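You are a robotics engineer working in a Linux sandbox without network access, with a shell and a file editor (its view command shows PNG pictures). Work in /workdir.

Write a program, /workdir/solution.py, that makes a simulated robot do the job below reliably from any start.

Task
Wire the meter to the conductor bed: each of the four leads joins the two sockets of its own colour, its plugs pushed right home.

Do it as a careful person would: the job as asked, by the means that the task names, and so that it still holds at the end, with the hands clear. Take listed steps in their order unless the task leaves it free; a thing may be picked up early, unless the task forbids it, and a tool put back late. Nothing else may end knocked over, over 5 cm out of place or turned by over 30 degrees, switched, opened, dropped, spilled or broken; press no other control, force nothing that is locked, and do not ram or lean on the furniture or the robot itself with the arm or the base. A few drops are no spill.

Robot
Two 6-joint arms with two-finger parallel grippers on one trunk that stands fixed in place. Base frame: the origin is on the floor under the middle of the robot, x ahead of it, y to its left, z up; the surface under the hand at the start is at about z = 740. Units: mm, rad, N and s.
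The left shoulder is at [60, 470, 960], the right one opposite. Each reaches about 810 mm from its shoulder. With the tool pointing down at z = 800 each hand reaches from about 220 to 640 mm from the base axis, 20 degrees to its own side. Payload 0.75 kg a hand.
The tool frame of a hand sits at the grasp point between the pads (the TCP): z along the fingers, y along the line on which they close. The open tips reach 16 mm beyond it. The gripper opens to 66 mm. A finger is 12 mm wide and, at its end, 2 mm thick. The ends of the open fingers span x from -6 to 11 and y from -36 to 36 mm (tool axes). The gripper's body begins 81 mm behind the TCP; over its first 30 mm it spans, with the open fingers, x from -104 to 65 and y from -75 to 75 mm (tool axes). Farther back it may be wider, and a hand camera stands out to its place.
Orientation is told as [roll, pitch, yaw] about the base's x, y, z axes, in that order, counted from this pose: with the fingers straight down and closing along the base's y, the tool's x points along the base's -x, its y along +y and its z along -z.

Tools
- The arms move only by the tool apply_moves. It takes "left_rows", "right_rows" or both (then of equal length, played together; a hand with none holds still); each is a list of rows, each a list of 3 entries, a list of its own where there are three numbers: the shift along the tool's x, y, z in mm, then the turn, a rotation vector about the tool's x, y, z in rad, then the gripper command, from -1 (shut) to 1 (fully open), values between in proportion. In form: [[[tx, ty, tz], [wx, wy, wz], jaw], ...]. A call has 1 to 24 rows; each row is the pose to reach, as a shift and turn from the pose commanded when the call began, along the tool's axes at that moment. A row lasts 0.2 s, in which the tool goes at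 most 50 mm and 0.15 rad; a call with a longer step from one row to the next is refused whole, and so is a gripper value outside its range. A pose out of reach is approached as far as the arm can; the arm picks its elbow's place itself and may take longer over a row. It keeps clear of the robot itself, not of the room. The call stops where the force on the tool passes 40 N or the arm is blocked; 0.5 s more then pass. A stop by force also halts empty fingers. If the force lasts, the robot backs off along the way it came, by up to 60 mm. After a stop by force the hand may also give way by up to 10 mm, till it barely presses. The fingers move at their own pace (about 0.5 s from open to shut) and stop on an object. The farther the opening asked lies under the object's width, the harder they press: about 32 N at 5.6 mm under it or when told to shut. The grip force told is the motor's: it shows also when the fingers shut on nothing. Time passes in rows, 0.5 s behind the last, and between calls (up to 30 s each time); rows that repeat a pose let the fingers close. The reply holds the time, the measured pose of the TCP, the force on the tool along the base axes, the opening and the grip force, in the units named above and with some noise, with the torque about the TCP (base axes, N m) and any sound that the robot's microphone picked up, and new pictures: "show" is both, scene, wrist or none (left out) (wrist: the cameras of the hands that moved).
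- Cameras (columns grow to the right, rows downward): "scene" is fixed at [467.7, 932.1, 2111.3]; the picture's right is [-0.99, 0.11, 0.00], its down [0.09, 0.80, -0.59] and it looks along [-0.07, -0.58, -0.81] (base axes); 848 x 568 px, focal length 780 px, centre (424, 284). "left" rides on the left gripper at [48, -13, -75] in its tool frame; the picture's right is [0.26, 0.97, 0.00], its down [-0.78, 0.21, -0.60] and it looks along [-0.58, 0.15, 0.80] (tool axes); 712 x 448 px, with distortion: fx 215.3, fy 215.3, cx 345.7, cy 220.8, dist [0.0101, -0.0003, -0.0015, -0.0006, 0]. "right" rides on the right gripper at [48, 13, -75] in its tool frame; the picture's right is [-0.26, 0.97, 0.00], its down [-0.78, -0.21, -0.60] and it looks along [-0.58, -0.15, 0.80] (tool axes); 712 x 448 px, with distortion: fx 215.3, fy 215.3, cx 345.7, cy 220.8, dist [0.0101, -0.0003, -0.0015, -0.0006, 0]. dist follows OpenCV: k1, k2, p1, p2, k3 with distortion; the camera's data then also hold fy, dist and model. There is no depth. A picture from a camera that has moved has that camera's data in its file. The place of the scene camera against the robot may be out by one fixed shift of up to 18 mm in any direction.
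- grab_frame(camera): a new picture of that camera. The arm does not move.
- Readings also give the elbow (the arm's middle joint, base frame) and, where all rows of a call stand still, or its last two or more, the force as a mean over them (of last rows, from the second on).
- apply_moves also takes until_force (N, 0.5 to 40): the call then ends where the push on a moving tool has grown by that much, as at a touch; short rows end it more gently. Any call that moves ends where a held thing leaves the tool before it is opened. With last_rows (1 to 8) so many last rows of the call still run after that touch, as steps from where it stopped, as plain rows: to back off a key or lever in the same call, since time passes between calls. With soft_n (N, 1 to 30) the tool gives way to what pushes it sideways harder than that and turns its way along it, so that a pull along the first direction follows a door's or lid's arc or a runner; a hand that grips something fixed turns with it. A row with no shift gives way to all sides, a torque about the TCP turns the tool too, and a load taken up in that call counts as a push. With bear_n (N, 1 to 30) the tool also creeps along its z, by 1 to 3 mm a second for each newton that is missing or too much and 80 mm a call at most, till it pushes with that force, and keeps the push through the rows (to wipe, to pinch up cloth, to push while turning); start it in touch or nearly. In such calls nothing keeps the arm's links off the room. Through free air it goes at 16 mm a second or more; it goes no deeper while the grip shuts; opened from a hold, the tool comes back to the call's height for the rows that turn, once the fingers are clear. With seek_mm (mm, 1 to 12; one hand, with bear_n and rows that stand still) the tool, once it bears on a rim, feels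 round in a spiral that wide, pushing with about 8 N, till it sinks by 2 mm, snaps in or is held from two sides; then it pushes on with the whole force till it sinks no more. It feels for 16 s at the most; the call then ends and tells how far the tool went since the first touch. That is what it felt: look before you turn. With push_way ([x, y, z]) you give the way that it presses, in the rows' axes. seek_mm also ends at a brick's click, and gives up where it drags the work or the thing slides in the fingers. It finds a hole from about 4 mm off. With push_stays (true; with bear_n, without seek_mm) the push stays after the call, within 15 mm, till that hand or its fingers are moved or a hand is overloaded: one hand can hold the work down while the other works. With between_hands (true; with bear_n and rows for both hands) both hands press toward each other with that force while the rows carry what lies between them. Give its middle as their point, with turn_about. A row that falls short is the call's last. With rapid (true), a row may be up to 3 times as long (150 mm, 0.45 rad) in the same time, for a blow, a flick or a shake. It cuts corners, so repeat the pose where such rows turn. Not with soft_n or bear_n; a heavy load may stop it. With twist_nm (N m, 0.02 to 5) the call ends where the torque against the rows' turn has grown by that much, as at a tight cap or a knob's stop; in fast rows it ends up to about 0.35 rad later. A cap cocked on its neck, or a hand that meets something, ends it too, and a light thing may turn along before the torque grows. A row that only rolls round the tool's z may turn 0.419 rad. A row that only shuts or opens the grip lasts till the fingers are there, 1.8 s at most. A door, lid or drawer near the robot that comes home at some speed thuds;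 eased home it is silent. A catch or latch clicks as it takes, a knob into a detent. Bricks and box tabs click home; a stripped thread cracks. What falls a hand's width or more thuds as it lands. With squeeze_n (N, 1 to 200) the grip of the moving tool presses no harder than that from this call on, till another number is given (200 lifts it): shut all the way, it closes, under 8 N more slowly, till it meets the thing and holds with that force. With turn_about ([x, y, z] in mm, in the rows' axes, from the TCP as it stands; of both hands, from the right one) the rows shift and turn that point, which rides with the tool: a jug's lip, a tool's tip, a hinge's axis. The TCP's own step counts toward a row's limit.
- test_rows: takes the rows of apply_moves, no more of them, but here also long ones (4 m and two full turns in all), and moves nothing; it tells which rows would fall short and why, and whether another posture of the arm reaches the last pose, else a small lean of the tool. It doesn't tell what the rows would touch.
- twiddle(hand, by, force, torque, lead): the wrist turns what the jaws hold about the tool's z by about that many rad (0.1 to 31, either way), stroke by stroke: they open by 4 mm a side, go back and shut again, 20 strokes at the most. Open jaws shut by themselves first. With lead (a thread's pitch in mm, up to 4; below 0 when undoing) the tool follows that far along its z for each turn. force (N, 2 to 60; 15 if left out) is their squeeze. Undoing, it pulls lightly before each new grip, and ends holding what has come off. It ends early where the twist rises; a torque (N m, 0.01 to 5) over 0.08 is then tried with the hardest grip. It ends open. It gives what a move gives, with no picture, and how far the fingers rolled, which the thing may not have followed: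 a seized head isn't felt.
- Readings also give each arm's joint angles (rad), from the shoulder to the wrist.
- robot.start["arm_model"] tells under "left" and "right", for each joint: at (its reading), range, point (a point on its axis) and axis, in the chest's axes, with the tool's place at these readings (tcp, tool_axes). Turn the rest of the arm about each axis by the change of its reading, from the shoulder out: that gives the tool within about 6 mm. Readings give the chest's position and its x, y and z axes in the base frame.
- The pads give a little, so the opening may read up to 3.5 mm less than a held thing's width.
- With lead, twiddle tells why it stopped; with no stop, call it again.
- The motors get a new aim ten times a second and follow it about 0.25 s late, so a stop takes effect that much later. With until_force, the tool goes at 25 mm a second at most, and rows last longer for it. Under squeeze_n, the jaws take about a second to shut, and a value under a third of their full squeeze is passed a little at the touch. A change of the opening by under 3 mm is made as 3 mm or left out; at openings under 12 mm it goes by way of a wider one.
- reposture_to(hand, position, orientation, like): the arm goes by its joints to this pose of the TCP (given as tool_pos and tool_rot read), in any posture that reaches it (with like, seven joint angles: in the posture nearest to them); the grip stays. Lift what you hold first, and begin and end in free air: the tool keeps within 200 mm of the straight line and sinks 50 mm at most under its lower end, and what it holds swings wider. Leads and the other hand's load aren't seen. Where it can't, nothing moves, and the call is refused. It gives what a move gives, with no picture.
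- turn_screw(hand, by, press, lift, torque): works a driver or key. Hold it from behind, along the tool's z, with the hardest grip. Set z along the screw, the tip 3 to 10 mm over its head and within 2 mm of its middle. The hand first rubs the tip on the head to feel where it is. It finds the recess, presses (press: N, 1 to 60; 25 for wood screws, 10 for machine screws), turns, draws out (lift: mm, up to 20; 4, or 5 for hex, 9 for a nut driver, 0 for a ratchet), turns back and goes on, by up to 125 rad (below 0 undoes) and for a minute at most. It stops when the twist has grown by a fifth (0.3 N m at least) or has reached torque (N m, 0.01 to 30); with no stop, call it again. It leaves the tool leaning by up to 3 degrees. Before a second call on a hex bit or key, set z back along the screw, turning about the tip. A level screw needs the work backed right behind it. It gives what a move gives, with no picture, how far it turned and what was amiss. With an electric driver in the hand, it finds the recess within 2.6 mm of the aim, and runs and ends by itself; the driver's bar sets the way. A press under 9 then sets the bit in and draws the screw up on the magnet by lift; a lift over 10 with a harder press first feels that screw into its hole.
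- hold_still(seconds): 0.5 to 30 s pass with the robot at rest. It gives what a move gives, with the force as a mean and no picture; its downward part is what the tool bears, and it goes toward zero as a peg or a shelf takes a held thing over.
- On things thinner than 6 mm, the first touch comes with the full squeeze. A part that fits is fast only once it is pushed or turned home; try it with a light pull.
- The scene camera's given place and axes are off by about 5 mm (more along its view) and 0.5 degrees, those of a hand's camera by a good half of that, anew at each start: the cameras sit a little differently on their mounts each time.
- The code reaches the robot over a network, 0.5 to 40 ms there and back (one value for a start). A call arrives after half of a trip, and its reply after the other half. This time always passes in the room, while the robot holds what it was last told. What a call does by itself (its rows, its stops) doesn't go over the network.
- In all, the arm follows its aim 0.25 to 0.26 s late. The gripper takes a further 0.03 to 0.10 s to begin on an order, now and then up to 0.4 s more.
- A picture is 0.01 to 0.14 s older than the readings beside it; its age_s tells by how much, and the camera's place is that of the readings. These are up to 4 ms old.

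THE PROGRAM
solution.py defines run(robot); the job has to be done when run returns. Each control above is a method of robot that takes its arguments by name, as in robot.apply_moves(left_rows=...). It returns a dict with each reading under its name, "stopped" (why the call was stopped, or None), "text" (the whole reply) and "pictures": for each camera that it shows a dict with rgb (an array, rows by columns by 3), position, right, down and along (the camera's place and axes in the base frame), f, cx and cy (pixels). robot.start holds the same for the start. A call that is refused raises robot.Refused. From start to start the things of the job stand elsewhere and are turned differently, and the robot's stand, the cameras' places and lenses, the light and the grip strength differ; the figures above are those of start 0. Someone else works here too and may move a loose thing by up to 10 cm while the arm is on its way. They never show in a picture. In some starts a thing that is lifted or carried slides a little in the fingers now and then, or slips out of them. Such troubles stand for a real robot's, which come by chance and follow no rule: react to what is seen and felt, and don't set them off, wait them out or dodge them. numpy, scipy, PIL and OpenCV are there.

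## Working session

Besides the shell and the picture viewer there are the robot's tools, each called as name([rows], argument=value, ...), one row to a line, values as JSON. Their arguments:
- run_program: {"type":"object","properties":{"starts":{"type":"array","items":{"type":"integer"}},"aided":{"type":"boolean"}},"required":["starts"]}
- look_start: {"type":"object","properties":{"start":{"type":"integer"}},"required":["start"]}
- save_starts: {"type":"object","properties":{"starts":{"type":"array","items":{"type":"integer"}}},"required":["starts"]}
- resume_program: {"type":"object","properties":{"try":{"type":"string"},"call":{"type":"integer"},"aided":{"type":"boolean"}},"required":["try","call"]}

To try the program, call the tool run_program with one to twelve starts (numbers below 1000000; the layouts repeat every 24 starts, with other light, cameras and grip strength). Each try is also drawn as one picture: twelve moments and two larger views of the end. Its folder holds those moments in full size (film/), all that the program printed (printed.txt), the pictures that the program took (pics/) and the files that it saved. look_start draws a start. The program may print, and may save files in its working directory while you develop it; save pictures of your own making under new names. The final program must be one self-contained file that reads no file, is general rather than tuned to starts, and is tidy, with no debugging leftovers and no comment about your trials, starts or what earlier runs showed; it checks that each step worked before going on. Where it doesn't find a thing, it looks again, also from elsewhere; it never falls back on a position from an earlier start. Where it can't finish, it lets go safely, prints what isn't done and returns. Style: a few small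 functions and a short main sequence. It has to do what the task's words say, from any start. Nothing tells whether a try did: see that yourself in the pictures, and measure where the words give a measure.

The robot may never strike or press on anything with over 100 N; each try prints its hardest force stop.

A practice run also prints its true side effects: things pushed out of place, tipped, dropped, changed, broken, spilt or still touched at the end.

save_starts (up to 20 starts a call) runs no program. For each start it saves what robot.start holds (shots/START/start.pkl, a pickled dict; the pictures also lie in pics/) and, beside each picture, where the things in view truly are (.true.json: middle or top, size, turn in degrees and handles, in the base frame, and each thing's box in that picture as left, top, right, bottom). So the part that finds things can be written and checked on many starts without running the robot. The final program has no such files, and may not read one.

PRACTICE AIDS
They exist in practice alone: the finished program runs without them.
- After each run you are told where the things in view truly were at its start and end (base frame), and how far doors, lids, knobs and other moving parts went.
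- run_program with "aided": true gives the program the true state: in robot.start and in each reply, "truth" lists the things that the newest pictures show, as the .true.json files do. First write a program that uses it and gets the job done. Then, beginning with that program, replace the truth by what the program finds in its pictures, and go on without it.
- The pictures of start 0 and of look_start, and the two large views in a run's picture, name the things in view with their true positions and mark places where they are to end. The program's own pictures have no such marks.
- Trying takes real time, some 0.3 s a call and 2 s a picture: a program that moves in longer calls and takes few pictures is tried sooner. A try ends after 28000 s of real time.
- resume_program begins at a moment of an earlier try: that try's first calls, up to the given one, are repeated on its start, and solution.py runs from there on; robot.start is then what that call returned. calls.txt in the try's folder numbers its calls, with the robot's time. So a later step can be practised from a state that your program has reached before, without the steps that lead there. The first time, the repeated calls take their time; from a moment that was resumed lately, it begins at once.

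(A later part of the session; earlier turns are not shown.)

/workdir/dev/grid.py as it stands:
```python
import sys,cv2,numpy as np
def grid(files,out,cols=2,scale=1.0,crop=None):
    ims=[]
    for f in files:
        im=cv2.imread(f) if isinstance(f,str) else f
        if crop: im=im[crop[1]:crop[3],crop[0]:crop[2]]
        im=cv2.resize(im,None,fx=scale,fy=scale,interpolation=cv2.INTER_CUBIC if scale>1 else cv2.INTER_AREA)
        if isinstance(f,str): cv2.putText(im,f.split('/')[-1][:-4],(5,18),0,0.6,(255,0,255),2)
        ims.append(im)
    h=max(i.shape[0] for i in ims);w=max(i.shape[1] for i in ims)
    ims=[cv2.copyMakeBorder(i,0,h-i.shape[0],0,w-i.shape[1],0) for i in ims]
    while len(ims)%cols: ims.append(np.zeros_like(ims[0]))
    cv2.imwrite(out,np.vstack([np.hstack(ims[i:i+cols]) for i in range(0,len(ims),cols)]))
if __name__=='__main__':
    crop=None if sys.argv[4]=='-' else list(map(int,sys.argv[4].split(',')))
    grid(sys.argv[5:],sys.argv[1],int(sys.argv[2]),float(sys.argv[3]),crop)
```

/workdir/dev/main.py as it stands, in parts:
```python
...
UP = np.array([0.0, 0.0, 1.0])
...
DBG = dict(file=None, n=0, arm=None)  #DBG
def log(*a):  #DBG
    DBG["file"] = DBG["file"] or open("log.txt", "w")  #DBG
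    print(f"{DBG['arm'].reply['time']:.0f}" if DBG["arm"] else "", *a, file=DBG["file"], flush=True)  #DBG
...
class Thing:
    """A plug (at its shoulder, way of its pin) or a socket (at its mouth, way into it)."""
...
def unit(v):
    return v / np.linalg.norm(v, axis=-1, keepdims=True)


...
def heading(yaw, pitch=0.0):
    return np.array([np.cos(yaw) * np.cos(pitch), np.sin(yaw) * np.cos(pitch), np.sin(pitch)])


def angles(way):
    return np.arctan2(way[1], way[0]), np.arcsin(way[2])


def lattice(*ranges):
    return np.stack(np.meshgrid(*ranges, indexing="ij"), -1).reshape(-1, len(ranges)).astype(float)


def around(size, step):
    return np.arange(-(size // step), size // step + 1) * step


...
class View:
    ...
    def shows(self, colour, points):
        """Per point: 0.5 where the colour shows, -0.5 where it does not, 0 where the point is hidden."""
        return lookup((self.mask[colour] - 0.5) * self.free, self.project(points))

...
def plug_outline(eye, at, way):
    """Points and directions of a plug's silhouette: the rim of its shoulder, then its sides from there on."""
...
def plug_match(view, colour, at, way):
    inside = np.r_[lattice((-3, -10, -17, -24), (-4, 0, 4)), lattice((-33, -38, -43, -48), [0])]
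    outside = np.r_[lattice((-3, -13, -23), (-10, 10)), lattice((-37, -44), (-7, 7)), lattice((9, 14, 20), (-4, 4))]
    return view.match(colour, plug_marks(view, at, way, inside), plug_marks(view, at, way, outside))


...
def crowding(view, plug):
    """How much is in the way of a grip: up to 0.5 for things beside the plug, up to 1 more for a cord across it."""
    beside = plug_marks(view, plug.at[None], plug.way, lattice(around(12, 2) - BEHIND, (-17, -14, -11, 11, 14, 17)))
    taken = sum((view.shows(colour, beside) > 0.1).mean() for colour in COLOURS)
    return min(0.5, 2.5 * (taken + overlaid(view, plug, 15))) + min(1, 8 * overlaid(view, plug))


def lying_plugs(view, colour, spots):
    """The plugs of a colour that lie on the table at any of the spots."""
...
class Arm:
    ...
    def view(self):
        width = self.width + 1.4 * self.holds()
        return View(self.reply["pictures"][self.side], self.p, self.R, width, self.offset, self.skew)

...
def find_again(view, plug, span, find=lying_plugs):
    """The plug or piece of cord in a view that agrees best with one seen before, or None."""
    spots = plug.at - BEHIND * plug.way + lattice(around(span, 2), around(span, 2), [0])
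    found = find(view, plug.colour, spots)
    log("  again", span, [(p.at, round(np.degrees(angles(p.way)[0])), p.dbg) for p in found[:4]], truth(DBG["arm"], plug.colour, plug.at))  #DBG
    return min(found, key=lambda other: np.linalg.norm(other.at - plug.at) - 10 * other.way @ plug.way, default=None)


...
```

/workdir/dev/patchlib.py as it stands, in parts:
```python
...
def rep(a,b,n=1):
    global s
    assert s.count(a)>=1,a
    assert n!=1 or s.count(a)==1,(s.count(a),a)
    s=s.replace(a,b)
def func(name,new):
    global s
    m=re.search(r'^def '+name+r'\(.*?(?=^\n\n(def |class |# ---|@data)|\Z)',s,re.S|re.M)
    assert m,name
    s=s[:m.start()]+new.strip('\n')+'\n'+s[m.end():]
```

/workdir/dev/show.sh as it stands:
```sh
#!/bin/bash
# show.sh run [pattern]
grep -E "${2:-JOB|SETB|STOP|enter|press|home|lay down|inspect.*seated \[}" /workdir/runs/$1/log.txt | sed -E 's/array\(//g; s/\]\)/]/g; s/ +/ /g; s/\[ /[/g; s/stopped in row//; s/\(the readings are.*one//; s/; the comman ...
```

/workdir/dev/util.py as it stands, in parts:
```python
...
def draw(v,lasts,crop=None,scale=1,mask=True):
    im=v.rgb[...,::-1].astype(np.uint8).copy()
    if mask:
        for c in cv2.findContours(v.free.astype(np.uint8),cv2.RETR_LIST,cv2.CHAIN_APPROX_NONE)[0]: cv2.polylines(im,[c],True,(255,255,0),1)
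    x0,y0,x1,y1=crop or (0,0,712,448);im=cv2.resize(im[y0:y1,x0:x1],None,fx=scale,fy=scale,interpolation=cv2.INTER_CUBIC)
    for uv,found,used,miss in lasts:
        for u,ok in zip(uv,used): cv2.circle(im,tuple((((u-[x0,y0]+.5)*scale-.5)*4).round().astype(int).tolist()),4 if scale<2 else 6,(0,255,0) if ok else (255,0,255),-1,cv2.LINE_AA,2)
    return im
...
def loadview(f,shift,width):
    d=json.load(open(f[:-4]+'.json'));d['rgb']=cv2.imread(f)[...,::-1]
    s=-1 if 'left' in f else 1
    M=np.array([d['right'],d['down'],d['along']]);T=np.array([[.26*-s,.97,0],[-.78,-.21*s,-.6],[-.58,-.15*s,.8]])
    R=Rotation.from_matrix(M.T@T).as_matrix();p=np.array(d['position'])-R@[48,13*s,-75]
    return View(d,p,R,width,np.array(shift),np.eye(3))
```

```bash
cd /workdir && sed -n 800,1300p dev/main.py
```

```text
        cost, lean, roll = plan_grip(arm, plug, sockets)
        p, R = grip_pose(plug, lean, roll)
        p, R = np.r_[p[:2] - 15 * plug.way[:2], TABLE + 18 + height], R if cost < np.inf else hand_axes(0, LEAN)
        found = find_again(arm.look(*roomy(arm, p, R, sockets, 55)), plug, span)
        if found and height < 100 and np.linalg.norm(found.at - plug.at) < 45:
            return found
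        if not found and height > 100:
            break
        if found:
            plug = Thing(plug.colour, np.r_[found.at[:2], TABLE + BARREL], found.way)
    raise Setback("the plug is not where it was seen")


def come_down(arm, thing, lean, roll, find):
    """Bring the open fingers to just above a lying thing, correcting by sight; gives the thing as last seen."""
    upward = np.array([-np.sin(lean), 0, -np.cos(lean)])
    for _ in range(3):
        p, R = grip_pose(thing, lean, roll)
        found = find_again(arm.look(p + R @ upward * (20 + 13 * abs(roll)), R, 12), thing, 24, find)
        if not found:
            raise Setback("the thing was lost from sight")
        settled, thing = np.linalg.norm(found.at - thing.at) < 8, found
        if settled:
            break
    return thing


def pinch(arm, p, R, ajar):
    """Lower the fingertips till they feel the table and shut them; if asked, in two steps with a new touch between."""
    depth = 2.5
    for jaw in [ajar, 0] if ajar else [0]:
        for depth in np.arange(depth, 11, 3):
            arm.go(p - depth * UP, R, 5)
            short = arm.p[2] - p[2] + depth
            log("  down", depth, arm.p - p, arm.reply[arm.side + "_force"])  #DBG
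            if short > 1.3:
                break
        if short > 4:
            depth -= short - 3
            arm.go(p - depth * UP, R, 5)
        arm.grip(jaw)
    log("  shut", arm.p - p, arm.width)  #DBG


def pick_up(arm, plug, sockets, choosy):
    """Take a plug from the table; gives its pose in tool axes."""
    arm.jaw, arm.parked = OPEN, False
    plug = hover_over(arm, plug, sockets)
    cost, lean, roll = plan_grip(arm, plug, sockets)
    log("  grip", cost, np.degrees([lean, roll]), "room", round(clearance(*grip_pose(plug, lean, roll), sockets)), plug.crowded)  #DBG
    if cost == np.inf or clearance(*grip_pose(plug, lean, roll), sockets) < 0 or choosy and plug.crowded > 0.7:
        raise Hemmed(plug)
    plug = come_down(arm, plug, lean, roll, lying_plugs)
    p, R = grip_pose(plug, lean, roll)
    pinch(arm, p, R, AJAR * (abs(roll) > 0.25))
    if not 8 < arm.width < THICK:
        raise Hemmed(plug)
    arm.go(*roomy(arm, arm.p + 14 * UP - 10 * plug.way, R, sockets, 55), 8)
    view = arm.look(*roomy(arm, np.r_[arm.p[:2], TABLE + 80], R, sockets, 95))
    held = held_plug(view, plug.colour)
    log("  held", getattr(view, "held", None), arm.width, held and overlaid(view, Thing(held.colour, arm.p + arm.R @ held.at, arm.R @ held.way)))  #DBG
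    if held and overlaid(view, Thing(held.colour, arm.p + arm.R @ held.at, arm.R @ held.way)) > 0.08:
        arm.go(p + 10 * UP - 10 * plug.way, R, 10)
        raise Hemmed(plug)
    return held


def within_slack(p, piece, plug, sockets):
    """The place nearest to p to which a piece of cord can be drawn without a pull on the lead's other plug."""
    for socket in sockets:
        if socket.colour == piece.colour and socket.gap is not None:
            tail = socket.at - 45 * socket.way
            at_plug = plug.score > 0 and np.linalg.norm(piece.at - plug.at + 60 * plug.way) < 55
            slack = max(SLACK * at_plug, np.linalg.norm(piece.at - tail) + 30)
            p = tail + (p - tail) * min(1, slack / np.linalg.norm(p - tail))
    return p


def choose_piece(arm, plug, sockets):
    """Look for the cord behind a plug; gives the piece of it that is best to grip, with the lean for that."""
    behind = plug.at - 68 * plug.way
    arm.jaw, arm.parked = 0, False
    for height in (170, 120, 220):
        p = np.r_[max(behind[0], 270), behind[1], TABLE + height]
        view = arm.look(*roomy(arm, p, hand_axes(0), sockets, 80))
        pieces = free_pieces(view, plug.colour, sockets, before_panels(p, sockets, 80), 190)
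        costs = [np.linalg.norm(piece.at - BEHIND * piece.way - behind) + 250 * piece.crowded for piece in pieces]
        options = []
        for k in np.argsort(costs)[:40]:
            cost, lean, _ = plan_grip(arm, pieces[k], sockets, 0)
            if cost < np.inf and clearance(*grip_pose(pieces[k], lean, 0), sockets) > 5:
                options.append((costs[k] + cost + 15 * (pieces[k].way @ plug.way < 0), pieces[k], lean))
        log("  piece", len(pieces), [(round(o[0]), o[1].at, o[1].way, o[1].dbg, o[2]) for o in sorted(options, key=lambda o: o[0])[:1]])  #DBG
        if options:
            return min(options, key=lambda option: option[0])[1:]
    raise Setback("no piece of the cord can be gripped")


def tug(arm, plug, sockets, spot):
    """Take a lead by its cord, behind a plug that cannot be gripped, and draw the plug out to a clear spot."""
    piece, lean = choose_piece(arm, plug, sockets)
    p, R = grip_pose(piece, lean, 0)
    arm.jaw = OPEN
    arm.go(*roomy(arm, p + 70 * UP, R, sockets, 55))
    piece = come_down(arm, piece, lean, 0, cord_pieces)
    p, R = grip_pose(piece, lean, 0)
    pinch(arm, p, R, 0)
    if not 0.8 < arm.width < THICK:
        raise Setback("the fingers missed the cord")
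    length = np.linalg.norm(plug.at - p)
    away = piece.way * np.sign(piece.way @ (p - plug.at))
    above = np.r_[spot[:2] + min(length, 60) * away[:2], TABLE + np.clip(length, 70, 220)]
    end = np.r_[above[0], above[1] + 0.7 * arm.sign * max(0, length - 80), p[2] + 8]
    log("  tug", plug.at, p, length, above, end)  #DBG
    for place in (p + 50 * away + 10 * UP, above, end):
        arm.go(*roomy(arm, within_slack(place, piece, plug, sockets), R, sockets, 70), 15)
    log("  tugged", arm.width, truth(arm, plug.colour, arm.p))  #DBG
    let_go(arm)


def let_go(arm):
    arm.grip(OPEN)
    arm.go(arm.p + 60 * UP, arm.R, 12)


def lean_of(held):
    return np.arctan2(held.way[2], -held.way[0])


def sits_well(arm, held):
    """Whether the plug alone is in the fingers, straight and with enough of it standing out."""
    if held is None or not arm.holds() or arm.width > THICK:
        return False
    ahead = (held.at - GRIP) @ held.way
    low = (held.at - GRIP - ahead * held.way)[2]
    return 9.5 < ahead < 26 and low < 3.5 and -0.17 < lean_of(held) - LEAN < 0.25


def lay_down(arm, held, spot):
    """Lay the plug on the table, its pin towards the panels."""
    lean = np.clip(lean_of(held), -0.3, 0.7) if held else LEAN
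    R = hand_axes(0, lean, plan_roll(arm, spot, heading(0))[1] / 2)
    corners = both_sides(FINGER[:3] + [0, BARREL, 0])
    if held:
        corners = np.r_[corners, [held.at + back * held.way - R.T @ UP * BARREL for back in (0, -30)]]
    p = np.r_[spot[:2], TABLE + 1 - (corners @ R.T)[:, 2].min()]
    arm.go(p + 55 * UP, R)
    with suppress(Setback):
        arm.go(p, R, 10)
    let_go(arm)


def aligned(arm, held, socket):
    """The tool's axes that put the held plug in line with a socket; a little nose up, as the push tips it down."""
    return hand_axes(angles(socket.way)[0], lean_of(held) + 0.035, plan_roll(arm, socket.at, socket.way)[1])


def pin_at(held, socket, R, gap, side=0.0, high=0.0):
    """The tool's place with the pin's tip this far in front of a socket."""
    tip = socket.at - gap * socket.way + side * np.cross(UP, socket.way) + high * UP
    return tip - R @ (held.at + PIN * held.way)


def tip_of(arm, held, socket):
    """Where the pin's tip is against the socket's mouth: how deep, how far aside and how high."""
    offset = arm.p + arm.R @ (held.at + PIN * held.way) - socket.at
    return np.array([socket.way, np.cross(UP, socket.way), UP]) @ offset


def sight(arm, held, socket, gap, sides, doubt):
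    """Measure a socket from in front of it, between the fingers; gives the view that showed it."""
    R = aligned(arm, held, socket)
    for side in sides:
        view = arm.look(pin_at(held, socket, R, gap, -arm.sign * side), R, 10)
        spots = socket.at + lattice([0], around(0.7 * gap, 1.5), around(0.7 * gap, 1.5))
        ring = next(find_rings(view, socket.colour, spots, socket.way, doubt), None)
        log("  sight", gap, side, "ring", ring and ring.at, ring and ring.way - socket.way, getattr(view, "ring", None), "tip-ring", ring and view.p + view.R @ (held.at + PIN * held.way) - ring.at, turn_of(arm.skew), truth(arm, held.colour, socket.at))  #DBG
        if ring:
            socket.at = arm.trim(ring, socket.way)
            return view
    raise Setback("the socket does not show between the fingers")


def likeliest(misses):
    """Where to try the pin next. Meeting the panel late or early tells of an error along the line of sight."""
    places = lattice(around(6, 0.5), around(8, 0.5))
    depth = np.mean([1.2] + [miss[0] for miss in misses])
    chance = np.exp(-(((places - [0, 0.2 - 0.55 * depth]) / [2.5, 3]) ** 2).sum(1))
    for miss in misses:
        chance *= 1 - 0.9 * np.exp(-(np.linalg.norm(places - miss[1:], axis=1) / 1.8) ** 4)
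    return places[chance.argmax()]


def enter(arm, held, socket):
    """Line the pin up and try it under a light push, till it slides in; gives the plug as it is then held."""
    misses = []
    for _ in range(8):
        view = sight(arm, held, socket, 45, (0, 14, 24, -14), 0.1)
        held = held_plug(view, held.colour)
        log("  held", getattr(view, "held", None), arm.width)  #DBG
        if not sits_well(arm, held):
            raise Setback("the plug has shifted in the fingers")
        with suppress(Setback):
            sight(arm, held, socket, 20, (0, 5, 9), 0.005)
        R, place = aligned(arm, held, socket), likeliest(misses)
        for gap, step in ((6, 5), (-1, 3)):
            arm.go(pin_at(held, socket, R, gap, *place), R, step)
        tips = []
        e0 = tip_of(arm, held, socket)  #DBG
        for force in (6, 14, 18):
            arm.press(socket.way, force)
            tips.append(tip_of(arm, held, socket))
        if 1.5 < tips[-1][0] - tips[0][0] < 5:
            arm.press(socket.way, 22, 3)
            tips.append(tip_of(arm, held, socket))
        log("  enter", place, e0, *tips, arm.reply[arm.side + "_force"], truth(arm, held.colour, socket.at))  #DBG
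        if tips[-1][0] > 6:
            return held
        misses.append(tips[0])
        arm.relax()
        arm.go(arm.p - 20 * socket.way, R, 6)
    raise Setback("the pin does not find the socket")


def press_home(arm, socket):
    """Push till the plug snaps in and let go. One that binds is gripped afresh, which takes the strain off it."""
    for down in (0, 3, -3):
        for force in (22, 25, 28):
            if arm.snapped or not arm.press(socket.way, force, down):
                break
            log("  press", force, down, arm.p, arm.reply[arm.side + "_force"], arm.reply.get("heard"), truth(arm, socket.colour, socket.at))  #DBG
        if arm.snapped:
            arm.press(socket.way, 16)
        arm.relax()
        arm.grip(AJAR)
        if arm.snapped or down < 0:
            break
        arm.grip(0)
        if not arm.holds():
            raise Setback("the plug has fallen out")
    socket.home |= arm.snapped
    log("  home", arm.snapped, truth(arm, socket.colour, socket.at))  #DBG
    arm.grip(OPEN)
    arm.go(arm.p - 40 * arm.R[:, 2], arm.R, 8)
    inspect(arm, socket)


def plug_in(arm, held, socket):
    R = aligned(arm, held, socket)
    arm.go(pin_at(held, socket, R, 60, high=25), R)
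    arm.snapped = False
    enter(arm, held, socket)
    socket.gap = 5.0
    press_home(arm, socket)


def check(arm, socket):
    """Look at a socket again; take hold of a plug that is not home and press it once more."""
    if not inspect(arm, socket) or socket.gap is None or socket.home and socket.gap < 8:
        return
    held = Thing(socket.colour, GRIP + BEHIND * pin_way(LEAN), pin_way(LEAN))
    R = aligned(arm, held, socket)
    p = pin_at(held, socket, R, max(socket.gap, 2) - PIN, high=-1)
    arm.jaw, arm.snapped = OPEN, False
    arm.go(p - 30 * R[:, 2], R)
    arm.go(p, R, 6)
    arm.grip(0)
    if not arm.holds():
        raise Setback("the fingers missed the plug")
    press_home(arm, socket)


def recover(arm, sockets, spot):
    """After a setback: back away, lay down whatever is held and lift the open hand."""
    for _ in range(3):
        with suppress(Setback):
            arm.relax()
            if not arm.holds():
                arm.grip(OPEN)
            if arm.p[2] > TABLE + 35:
                arm.go(*roomy(arm, arm.p, arm.R, sockets, 75), 8)
            arm.go(np.r_[arm.p[:2] - 40 * arm.R[:2, 2], max(arm.p[2], TABLE + 80)], arm.R, 12)
            if arm.holds():
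                lay_down(arm, None, spot)
            return
    arm.grip(OPEN)


# ---------------------------------------------------------------- the job

def move_plug(arm, plug, socket, sockets, views, choosy):
    """Put a plug into its socket, or else lay it where it is better to get at."""
    side = arm.sign * np.clip(arm.sign * plug.at[1], 70, 250)
    spot = clear_spot(views, sockets, plug.at, (side - 80, side + 80) if socket else (-30, 30))
    try:
        try:
            if plug.score == 0:
                raise Hemmed(plug)
            held = pick_up(arm, plug, sockets, choosy)
        except Hemmed as hemmed:
            log("HEMMED")  #DBG
            if arm.p[2] < TABLE + 50:
                let_go(arm)
            plug = hemmed.args[0]
            if arm.sign * (plug.at - 68 * plug.way)[1] < -25:
                arm = arm.other
            tug(arm, plug, sockets, spot)
            return False
        if socket and sits_well(arm, held):
            plug_in(arm, held, socket)
        else:
            log("  lay down", spot)  #DBG
            lay_down(arm, held, spot)
        return True
    except Setback as error:  #DBG
        log("SETBACK", error)  #DBG
        recover(arm, sockets, spot)  #DBG
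        return False  #DBG
    except Setback:
        recover(arm, sockets, spot)
        return False


def search(arms, sockets, failures):
    """Look the whole table over; gives the views, and the plugs that show or else where they are likely to be."""
    views = {arm: survey(arm, sockets, wide=True) for arm in arms}
    plugs = {arm: loose_plugs(views[arm], sockets) for arm in arms}
    if not choose_job(arms, sum(plugs.values(), []), sockets, failures):
        hidden = [hidden_plug(sum(views.values(), []), colour, sockets) for colour in unfinished(sockets)]
        plugs[arms[0]] += [plug for plug in hidden if plug]
    return views, plugs


def fill_sockets(arms, sockets):
    """Bring plug after plug to its socket, looking the table over again after each."""
    views = {arm: survey(arm, sockets) for arm in arms}
    plugs, failures = {arm: loose_plugs(views[arm], sockets) for arm in arms}, []
    for _ in range(24):
        if DBG["arm"].reply["time"] > LIMIT: return  #DBG
        job = choose_job(arms, sum(plugs.values(), []), sockets, failures)
        if job is None and unfinished(sockets):
            views, plugs = search(arms, sockets, failures)
            job = choose_job(arms, sum(plugs.values(), []), sockets, failures)
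        if job is None:
            return
        arm, plug, socket = job
        log("JOB", arm.side, plug.colour, plug.at, "->", socket and socket.at)  #DBG
        choosy = sum(other.colour == plug.colour for _, other in failures) < 2
        if not move_plug(arm, plug, socket, sockets, sum(views.values(), []), choosy):
            failures.append((arm, plug))
        arm = arm.other if arm.parked else arm
        views[arm] = survey(arm, sockets)
        arm.send([arm.aim], "scene"); log("STATE", [(t["name"][:3], *np.int32(t["centre"]).tolist()) for t in arm.reply.get("truth", []) if "plug" in t["name"]])  #DBG
        plugs[arm] = loose_plugs(views[arm], sockets)
        plugs[arm.other] = [other for other in plugs[arm.other] if other.colour != plug.colour]


def check_sockets(arms, sockets):
    for socket in sorted(sockets, key=lambda socket: socket.at[1]):
        arm = handiest(arms, socket)
        try:
            check(arm, socket)
        except Setback:
            log("SETBACK in check")  #DBG
            recover(arm, sockets, np.array([350, 0, TABLE]))


def report(sockets):
    for colour in COLOURS:
        count = sum(socket.home for socket in sockets if socket.colour == colour)
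        if count < 2:
            print(f"Not done: the {colour} lead has only {count} of its 2 plugs pushed home.")


def run(robot):
    arms = left, right = Arm(robot, "left"), Arm(robot, "right")
    left.other, right.other = right, left
    for arm in arms:
        arm.find_fingers()
        log(arm.side, arm.offset)  #DBG
    sockets = find_sockets(arms)
    for _ in range(3):
        if DBG["arm"].reply["time"] > LIMIT: break  #DBG
        if not all(socket.home for socket in sockets):
            fill_sockets(arms, sockets)
            check_sockets(arms, sockets)
    for arm in arms:
        with suppress(Setback):
            arm.park()
    report(sockets)
```

```bash
cd /workdir && cat dev/t24.py && cat dev/util.py && cat dev/sum.sh && cat dev/build.py && ls runs | tail -20
```

```text
exec(open('dev/main.py').read()); exec(open('dev/util.py').read())
ims=[]
def off(run,side):
    for l in open(f'runs/{run}/log.txt'):
        w=l.replace('[',' ').replace(']',' ').split()
        if w[1]==side: return np.array(w[2:5],float)
for run,n,w in (('023_start6','265',26),('023_start6','322',26),('023_start3','031',26),('023_start6','482',12.9),('023_start6','481',12.9),('023_start6','459',12.9)):
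    f=f'runs/{run}/pics/{n}_right.png'
    v=loadview(f,off(run,'right'),w)
    spots=np.r_[v.p[:2],746]+lattice(around(60,2),around(60,2),[0])
    if w>20: print([(p.at,np.degrees(angles(p.way)[0]).round(),p.dbg) for p in lying_plugs(v,'black',spots)])
    a=draw(v,v.lasts,(250,80,470,330),2);m=cv2.resize(np.uint8(255*v.mask['black'])[80:330,250:470],None,fx=2,fy=2)
    ims+=[a,cv2.cvtColor(m,cv2.COLOR_GRAY2BGR)]
grid([cv2.rotate(i,cv2.ROTATE_180) for i in ims],'view/a.png',6,.62)
import sys;sys.path.insert(0,'dev')
from grid import grid
np.set_printoptions(precision=2,suppress=True,linewidth=200)
def mkview(r,side,shift=np.zeros(3)):
    R=Rotation.from_euler('xyz',r[side+'_tool_rot']).as_matrix()@DOWN
    return View(r['pictures'][side],np.array(r[side+'_tool_pos']),R,r[side+"_width"],shift,np.eye(3))
def calib(r,side):
    v=mkview(r,side);x,q=fit(v,'black',lambda x:finger_outline(v,x),np.zeros(3),[10,10,10],(20,12,6,3,2),masked=False);return x,q
def draw(v,lasts,crop=None,scale=1,mask=True):
    im=v.rgb[...,::-1].astype(np.uint8).copy()
    if mask:
        for c in cv2.findContours(v.free.astype(np.uint8),cv2.RETR_LIST,cv2.CHAIN_APPROX_NONE)[0]: cv2.polylines(im,[c],True,(255,255,0),1)
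    x0,y0,x1,y1=crop or (0,0,712,448);im=cv2.resize(im[y0:y1,x0:x1],None,fx=scale,fy=scale,interpolation=cv2.INTER_CUBIC)
    for uv,found,used,miss in lasts:
        for u,ok in zip(uv,used): cv2.circle(im,tuple((((u-[x0,y0]+.5)*scale-.5)*4).round().astype(int).tolist()),4 if scale<2 else 6,(0,255,0) if ok else (255,0,255),-1,cv2.LINE_AA,2)
    return im
import json
def loadview(f,shift,width):
    d=json.load(open(f[:-4]+'.json'));d['rgb']=cv2.imread(f)[...,::-1]
    s=-1 if 'left' in f else 1
    M=np.array([d['right'],d['down'],d['along']]);T=np.array([[.26*-s,.97,0],[-.78,-.21*s,-.6],[-.58,-.15*s,.8]])
    R=Rotation.from_matrix(M.T@T).as_matrix();p=np.array(d['position'])-R@[48,13*s,-75]
    return View(d,p,R,width,np.array(shift),np.eye(3))
#!/bin/bash
for r in "$@"; do echo "== $r"; /workdir/dev/show.sh $r "JOB|SETB|HEMM|home|lay down|tugged|hidden|enter" 400 | awk '/JOB/{printf "\n%s %s %s (%d,%d)->%s:",$1,substr($3,1,1),$4,substr($5,2),$6,($9=="None"?"-":int($10)); next} /enter/{printf " e"; next} /home/{printf " H%s",substr($3,1,1); next} /HEMM/{printf " HEM"; next} /tugged/{printf " tug"; next} /lay down/{printf " lay"; next} {$1="";printf "%s;",substr($0,1,48)}'; echo; done
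import sys
s=open('/workdir/dev/main.py').read()
if 'final' in sys.argv: s=''.join(l for l in s.splitlines(True) if not l.rstrip().endswith('#DBG'))
open('/workdir/solution.py','w').write(s)
020_start0
020_start1
020_start19
020_start7
021_start0
021_start19
021_start2
021_start3
022_start0
022_start24
022_start31
022_start7
023_start0
023_start1
023_start11
023_start19
023_start3
023_start6
023_start7
023_start8
```

View /workdir/view/a.png

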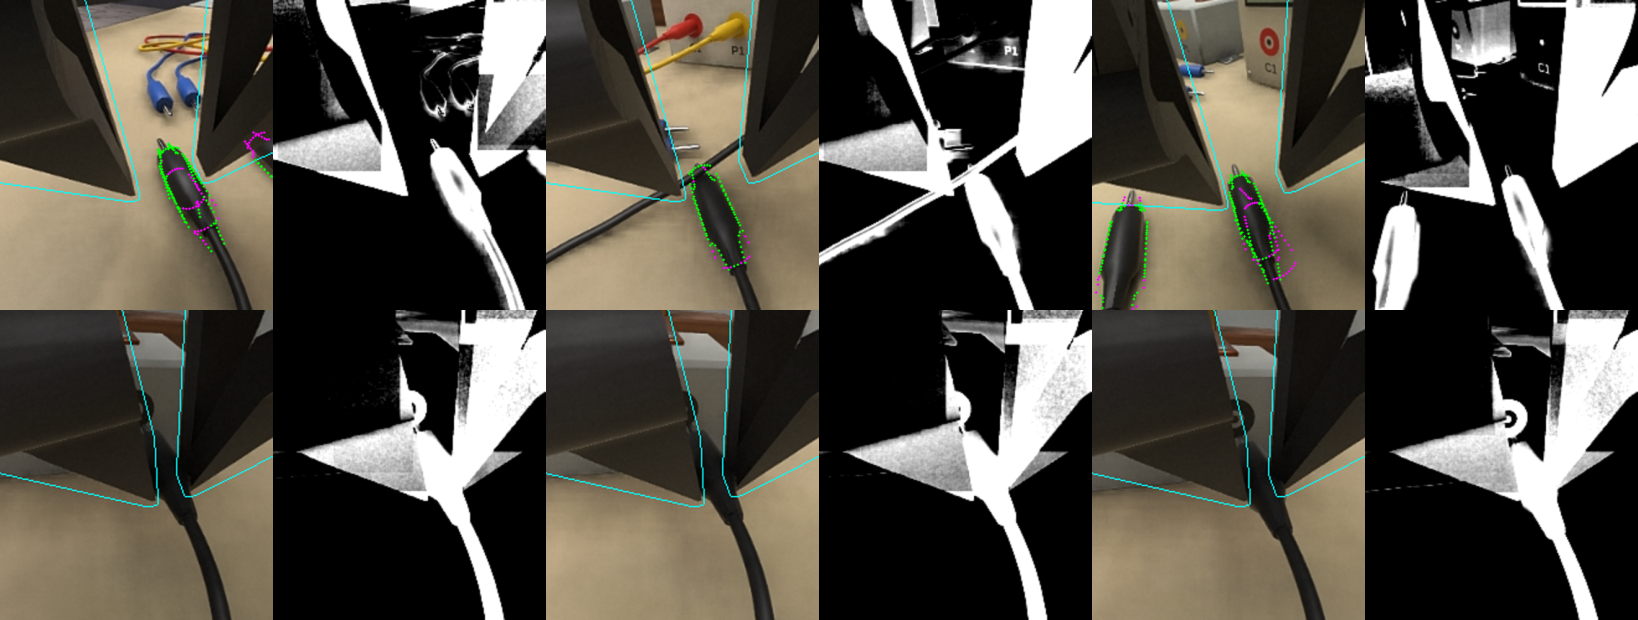

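```bash
cd /workdir && cat > dev/t26.py <<'E'
exec(open('dev/main.py').read()); exec(open('dev/util.py').read())
def off(run,side):
    for l in open(f'runs/{run}/log.txt'):
        w=l.replace('[',' ').replace(']',' ').split()
        if w[1]==side: return np.array(w[2:5],float)
run,n,w='023_start6','265',26
v=loadview(f'runs/{run}/pics/{n}_right.png',off(run,'right'),w)
spots=np.r_[v.p[:2],746]+lattice(around(60,2),around(60,2),[0])
of=fit
def fit(*a,**k):
    r=of(*a,**k);print(np.array(a[3]),r);return r
print([(p.at,np.degrees(angles(p.way)[0]).round(),p.dbg) for p in lying_plugs(v,'black',spots)])
ims=[draw(v,[l],(280,100,400,240),5) for l in v.lasts[:3]]
grid([cv2.rotate(i,cv2.ROTATE_180) for i in ims],'view/a.png',3,.8)
E
python3 dev/t26.py; python3 dev/build.py
```

```text
[403.94 -51.26 746.     2.16   0.  ] (array([410.13, -59.28, 750.71,   2.04,  -0.01]), np.float64(0.46808510638297873))
[430.61 -90.21 746.    -0.98   0.  ] (array([432.97, -98.02, 754.15,  -0.91,  -0.15]), np.float64(0.425531914893617))
[457.94 -35.26 746.     2.16   0.  ] (array([449.49, -54.98, 763.92,   2.15,   0.03]), np.float64(0.7941176470588235))
[476.61 -64.21 746.    -0.98   0.  ] (array([469.64, -81.47, 761.66,  -0.92,  -0.05]), np.float64(0.5806451612903226))
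[436.61 -98.21 746.    -0.98   0.  ] (array([425.99, -88.86, 755.45,  -1.02,   0.09]), np.float64(0.6595744680851063))
[419.94 -75.26 746.     2.16   0.  ] (array([413.78, -61.36, 740.54,   2.23,   0.07]), np.float64(0.40425531914893614))
[(array([449.49, -54.98, 763.92]), np.float64(123.0), array([0.79, 0.77, 0.  ])), (array([425.99, -88.86, 755.45]), np.float64(-58.0), array([0.66, 0.73, 0.  ]))]
```

View /workdir/view/a.png

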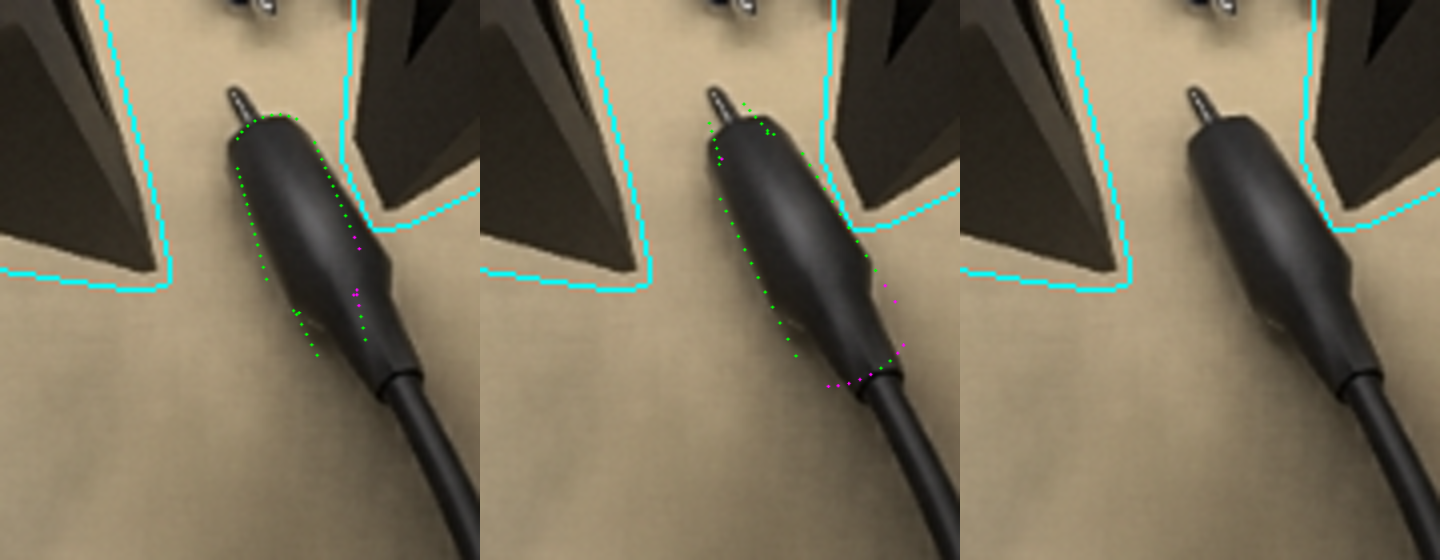

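```bash
cd /workdir && cat dev/patchlib.py && cat > dev/patch3.py <<'E'
exec(open('dev/patchlib.py').read())
func('lying_plugs','''def lying_plugs(view, colour, spots):
    """The plugs of a colour that lie on the table at any of the spots."""
    def fitted(w, k, nearer):
        at = spots[k] + nearer * unit(view.eye - spots[k]) + 15 * ways[w]
        return fit(view, colour, lambda x: plug_outline(view.eye, x[:3], heading(*x[3:])),
                   [*at, *angles(ways[w])], [15, 15, 15, 0.5, 0.05], (6, 4, 2, 2))

    spots = spots[view.shows(colour, spots[:, None] + lattice((-2.5, 2.5), (-2.5, 2.5), [0])).mean(1) > 0.2]
    ways = [heading(yaw) for yaw in np.arange(0, 2 * np.pi, np.pi / 16)]
    scores = np.array([plug_match(view, colour, spots + 15 * way, way) for way in ways])
    plugs = []
    while len(spots) and scores.max() > 0.65:
        w, k = np.unravel_index(scores.argmax(), scores.shape)
        offsets = spots - spots[k]
        same = (abs(offsets @ ways[w]) < 25) & (abs(offsets @ np.cross(UP, ways[w])) < 8)
        fits = []
        for nearer in (0, 18, -15) if np.linalg.norm(spots[k] - view.eye) < 200 else [0]:
            if all(quality < 0.8 for _, quality in fits):
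                fits += [fitted(w, k, nearer), fitted(w - 16, np.argmax(same * scores[w - 16]), nearer)]
        x, quality = max(fits, key=lambda found: found[1])
        if quality > 0.5 and abs(x[2] - spots[k, 2]) < 8 + 0.12 * np.linalg.norm(x[:3] - view.eye):
            plugs.append(Thing(colour, x[:3], heading(*x[3:]), score=min(quality, scores.max())))
            plugs[-1].crowded = crowding(view, plugs[-1])
            plugs[-1].dbg = np.array([quality, scores.max(), plugs[-1].crowded])  #DBG
        scores[:, same] = 0
    return plugs
''')
open('dev/main.py','w').write(s)
E
python3 dev/patch3.py && python3 dev/t26.py; python3 dev/build.py
```

```text
import re
s=open('dev/main.py').read()
def rep(a,b,n=1):
    global s
    assert s.count(a)>=1,a
    assert n!=1 or s.count(a)==1,(s.count(a),a)
    s=s.replace(a,b)
def func(name,new):
    global s
    m=re.search(r'^def '+name+r'\(.*?(?=^\n\n(def |class |# ---|@data)|\Z)',s,re.S|re.M)
    assert m,name
    s=s[:m.start()]+new.strip('\n')+'\n'+s[m.end():]
[403.94 -51.26 746.     2.16   0.  ] (array([410.13, -59.28, 750.71,   2.04,  -0.01]), np.float64(0.46808510638297873))
[430.61 -90.21 746.    -0.98   0.  ] (array([432.97, -98.02, 754.15,  -0.91,  -0.15]), np.float64(0.425531914893617))
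[407.64 -65.33 756.6    2.16   0.  ] (array([411.53, -68.  , 755.79,   2.18,   0.02]), np.float64(0.8936170212765957))
[ 433.2  -103.64  757.69   -0.98    0.  ] (array([433.01, -97.95, 754.02,  -0.9 ,  -0.15]), np.float64(0.425531914893617))
[457.94 -35.26 746.     2.16   0.  ] (array([449.49, -54.98, 763.92,   2.15,   0.03]), np.float64(0.7941176470588235))
[476.61 -64.21 746.    -0.98   0.  ] (array([469.64, -81.47, 761.66,  -0.92,  -0.05]), np.float64(0.5806451612903226))
[454.64 -50.08 755.67   2.16   0.  ] (array([449.35, -55.07, 764.07,   2.15,   0.03]), np.float64(0.7878787878787878))
[472.99 -78.82 755.87  -0.98   0.  ] (array([470.05, -81.32, 761.72,  -0.88,  -0.04]), np.float64(0.4375))
[460.69 -22.91 737.94   2.16   0.  ] (array([449.51, -54.9 , 763.87,   2.14,   0.03]), np.float64(0.7941176470588235))
[479.62 -52.03 737.78  -0.98   0.  ] (array([482.35, -49.64, 737.25,  -0.74,  -0.03]), np.float64(0.5897435897435898))
[436.61 -98.21 746.    -0.98   0.  ] (array([425.99, -88.86, 755.45,  -1.02,   0.09]), np.float64(0.6595744680851063))
[419.94 -75.26 746.     2.16   0.  ] (array([413.78, -61.36, 740.54,   2.23,   0.07]), np.float64(0.40425531914893614))
[ 438.4  -111.16  758.37   -0.98    0.  ] (array([426.52, -89.34, 755.15,  -1.  ,   0.04]), np.float64(0.5531914893617021))
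[421.76 -88.06 758.53   2.16   0.  ] (array([415.97, -73.3 , 755.26,   2.18,   0.09]), np.float64(0.46808510638297873))
[435.12 -87.42 735.69  -0.98   0.  ] (array([436.92, -73.34, 721.88,  -0.74,  -0.06]), np.float64(0.2765957446808511))
[418.43 -64.6  735.56   2.16   0.  ] (array([411.89, -57.03, 737.12,   2.26,   0.03]), np.float64(0.3404255319148936))
[(array([411.53, -68.  , 755.79]), np.float64(125.0), array([0.89, 0.91, 0.  ])), (array([449.49, -54.98, 763.92]), np.float64(123.0), array([0.79, 0.77, 0.  ])), (array([425.99, -88.86, 755.45]), np.float64(-58.0), array([0.66, 0.73, 0.  ]))]
```

```bash
cd /workdir && cat > dev/patch4.py <<'E'
exec(open('dev/patchlib.py').read())
rep('''            plugs[-1].dbg = np.array([quality, scores.max(), plugs[-1].crowded])  #DBG
        scores[:, same] = 0
''','''            plugs[-1].dbg = np.array([quality, scores.max(), plugs[-1].crowded])  #DBG
            axis = x[:3] - np.arange(0, 50, 4)[:, None] * plugs[-1].way - view.eye
            same |= (np.linalg.norm(np.cross(unit(spots - view.eye)[:, None], axis), axis=2) < 7).any(1) & (quality > 0.7)
        scores[:, same] = 0
''')
rep('''    return min(found, key=lambda other: np.linalg.norm(other.at - plug.at) - 10 * other.way @ plug.way, default=None)''',
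'''    costs = [np.linalg.norm(other.at - plug.at) - 10 * other.way @ plug.way - 30 * other.score for other in found]
    return found[np.argmin(costs)] if found else None''')
open('dev/main.py','w').write(s)
E
python3 dev/patch4.py && python3 dev/t26.py | tail -1; python3 dev/build.py; cp dev/main.py dev/main_024.py
```

```text
[(array([411.53, -68.  , 755.79]), np.float64(125.0), array([0.89, 0.91, 0.  ])), (array([449.49, -54.98, 763.92]), np.float64(123.0), array([0.79, 0.77, 0.  ]))]
```

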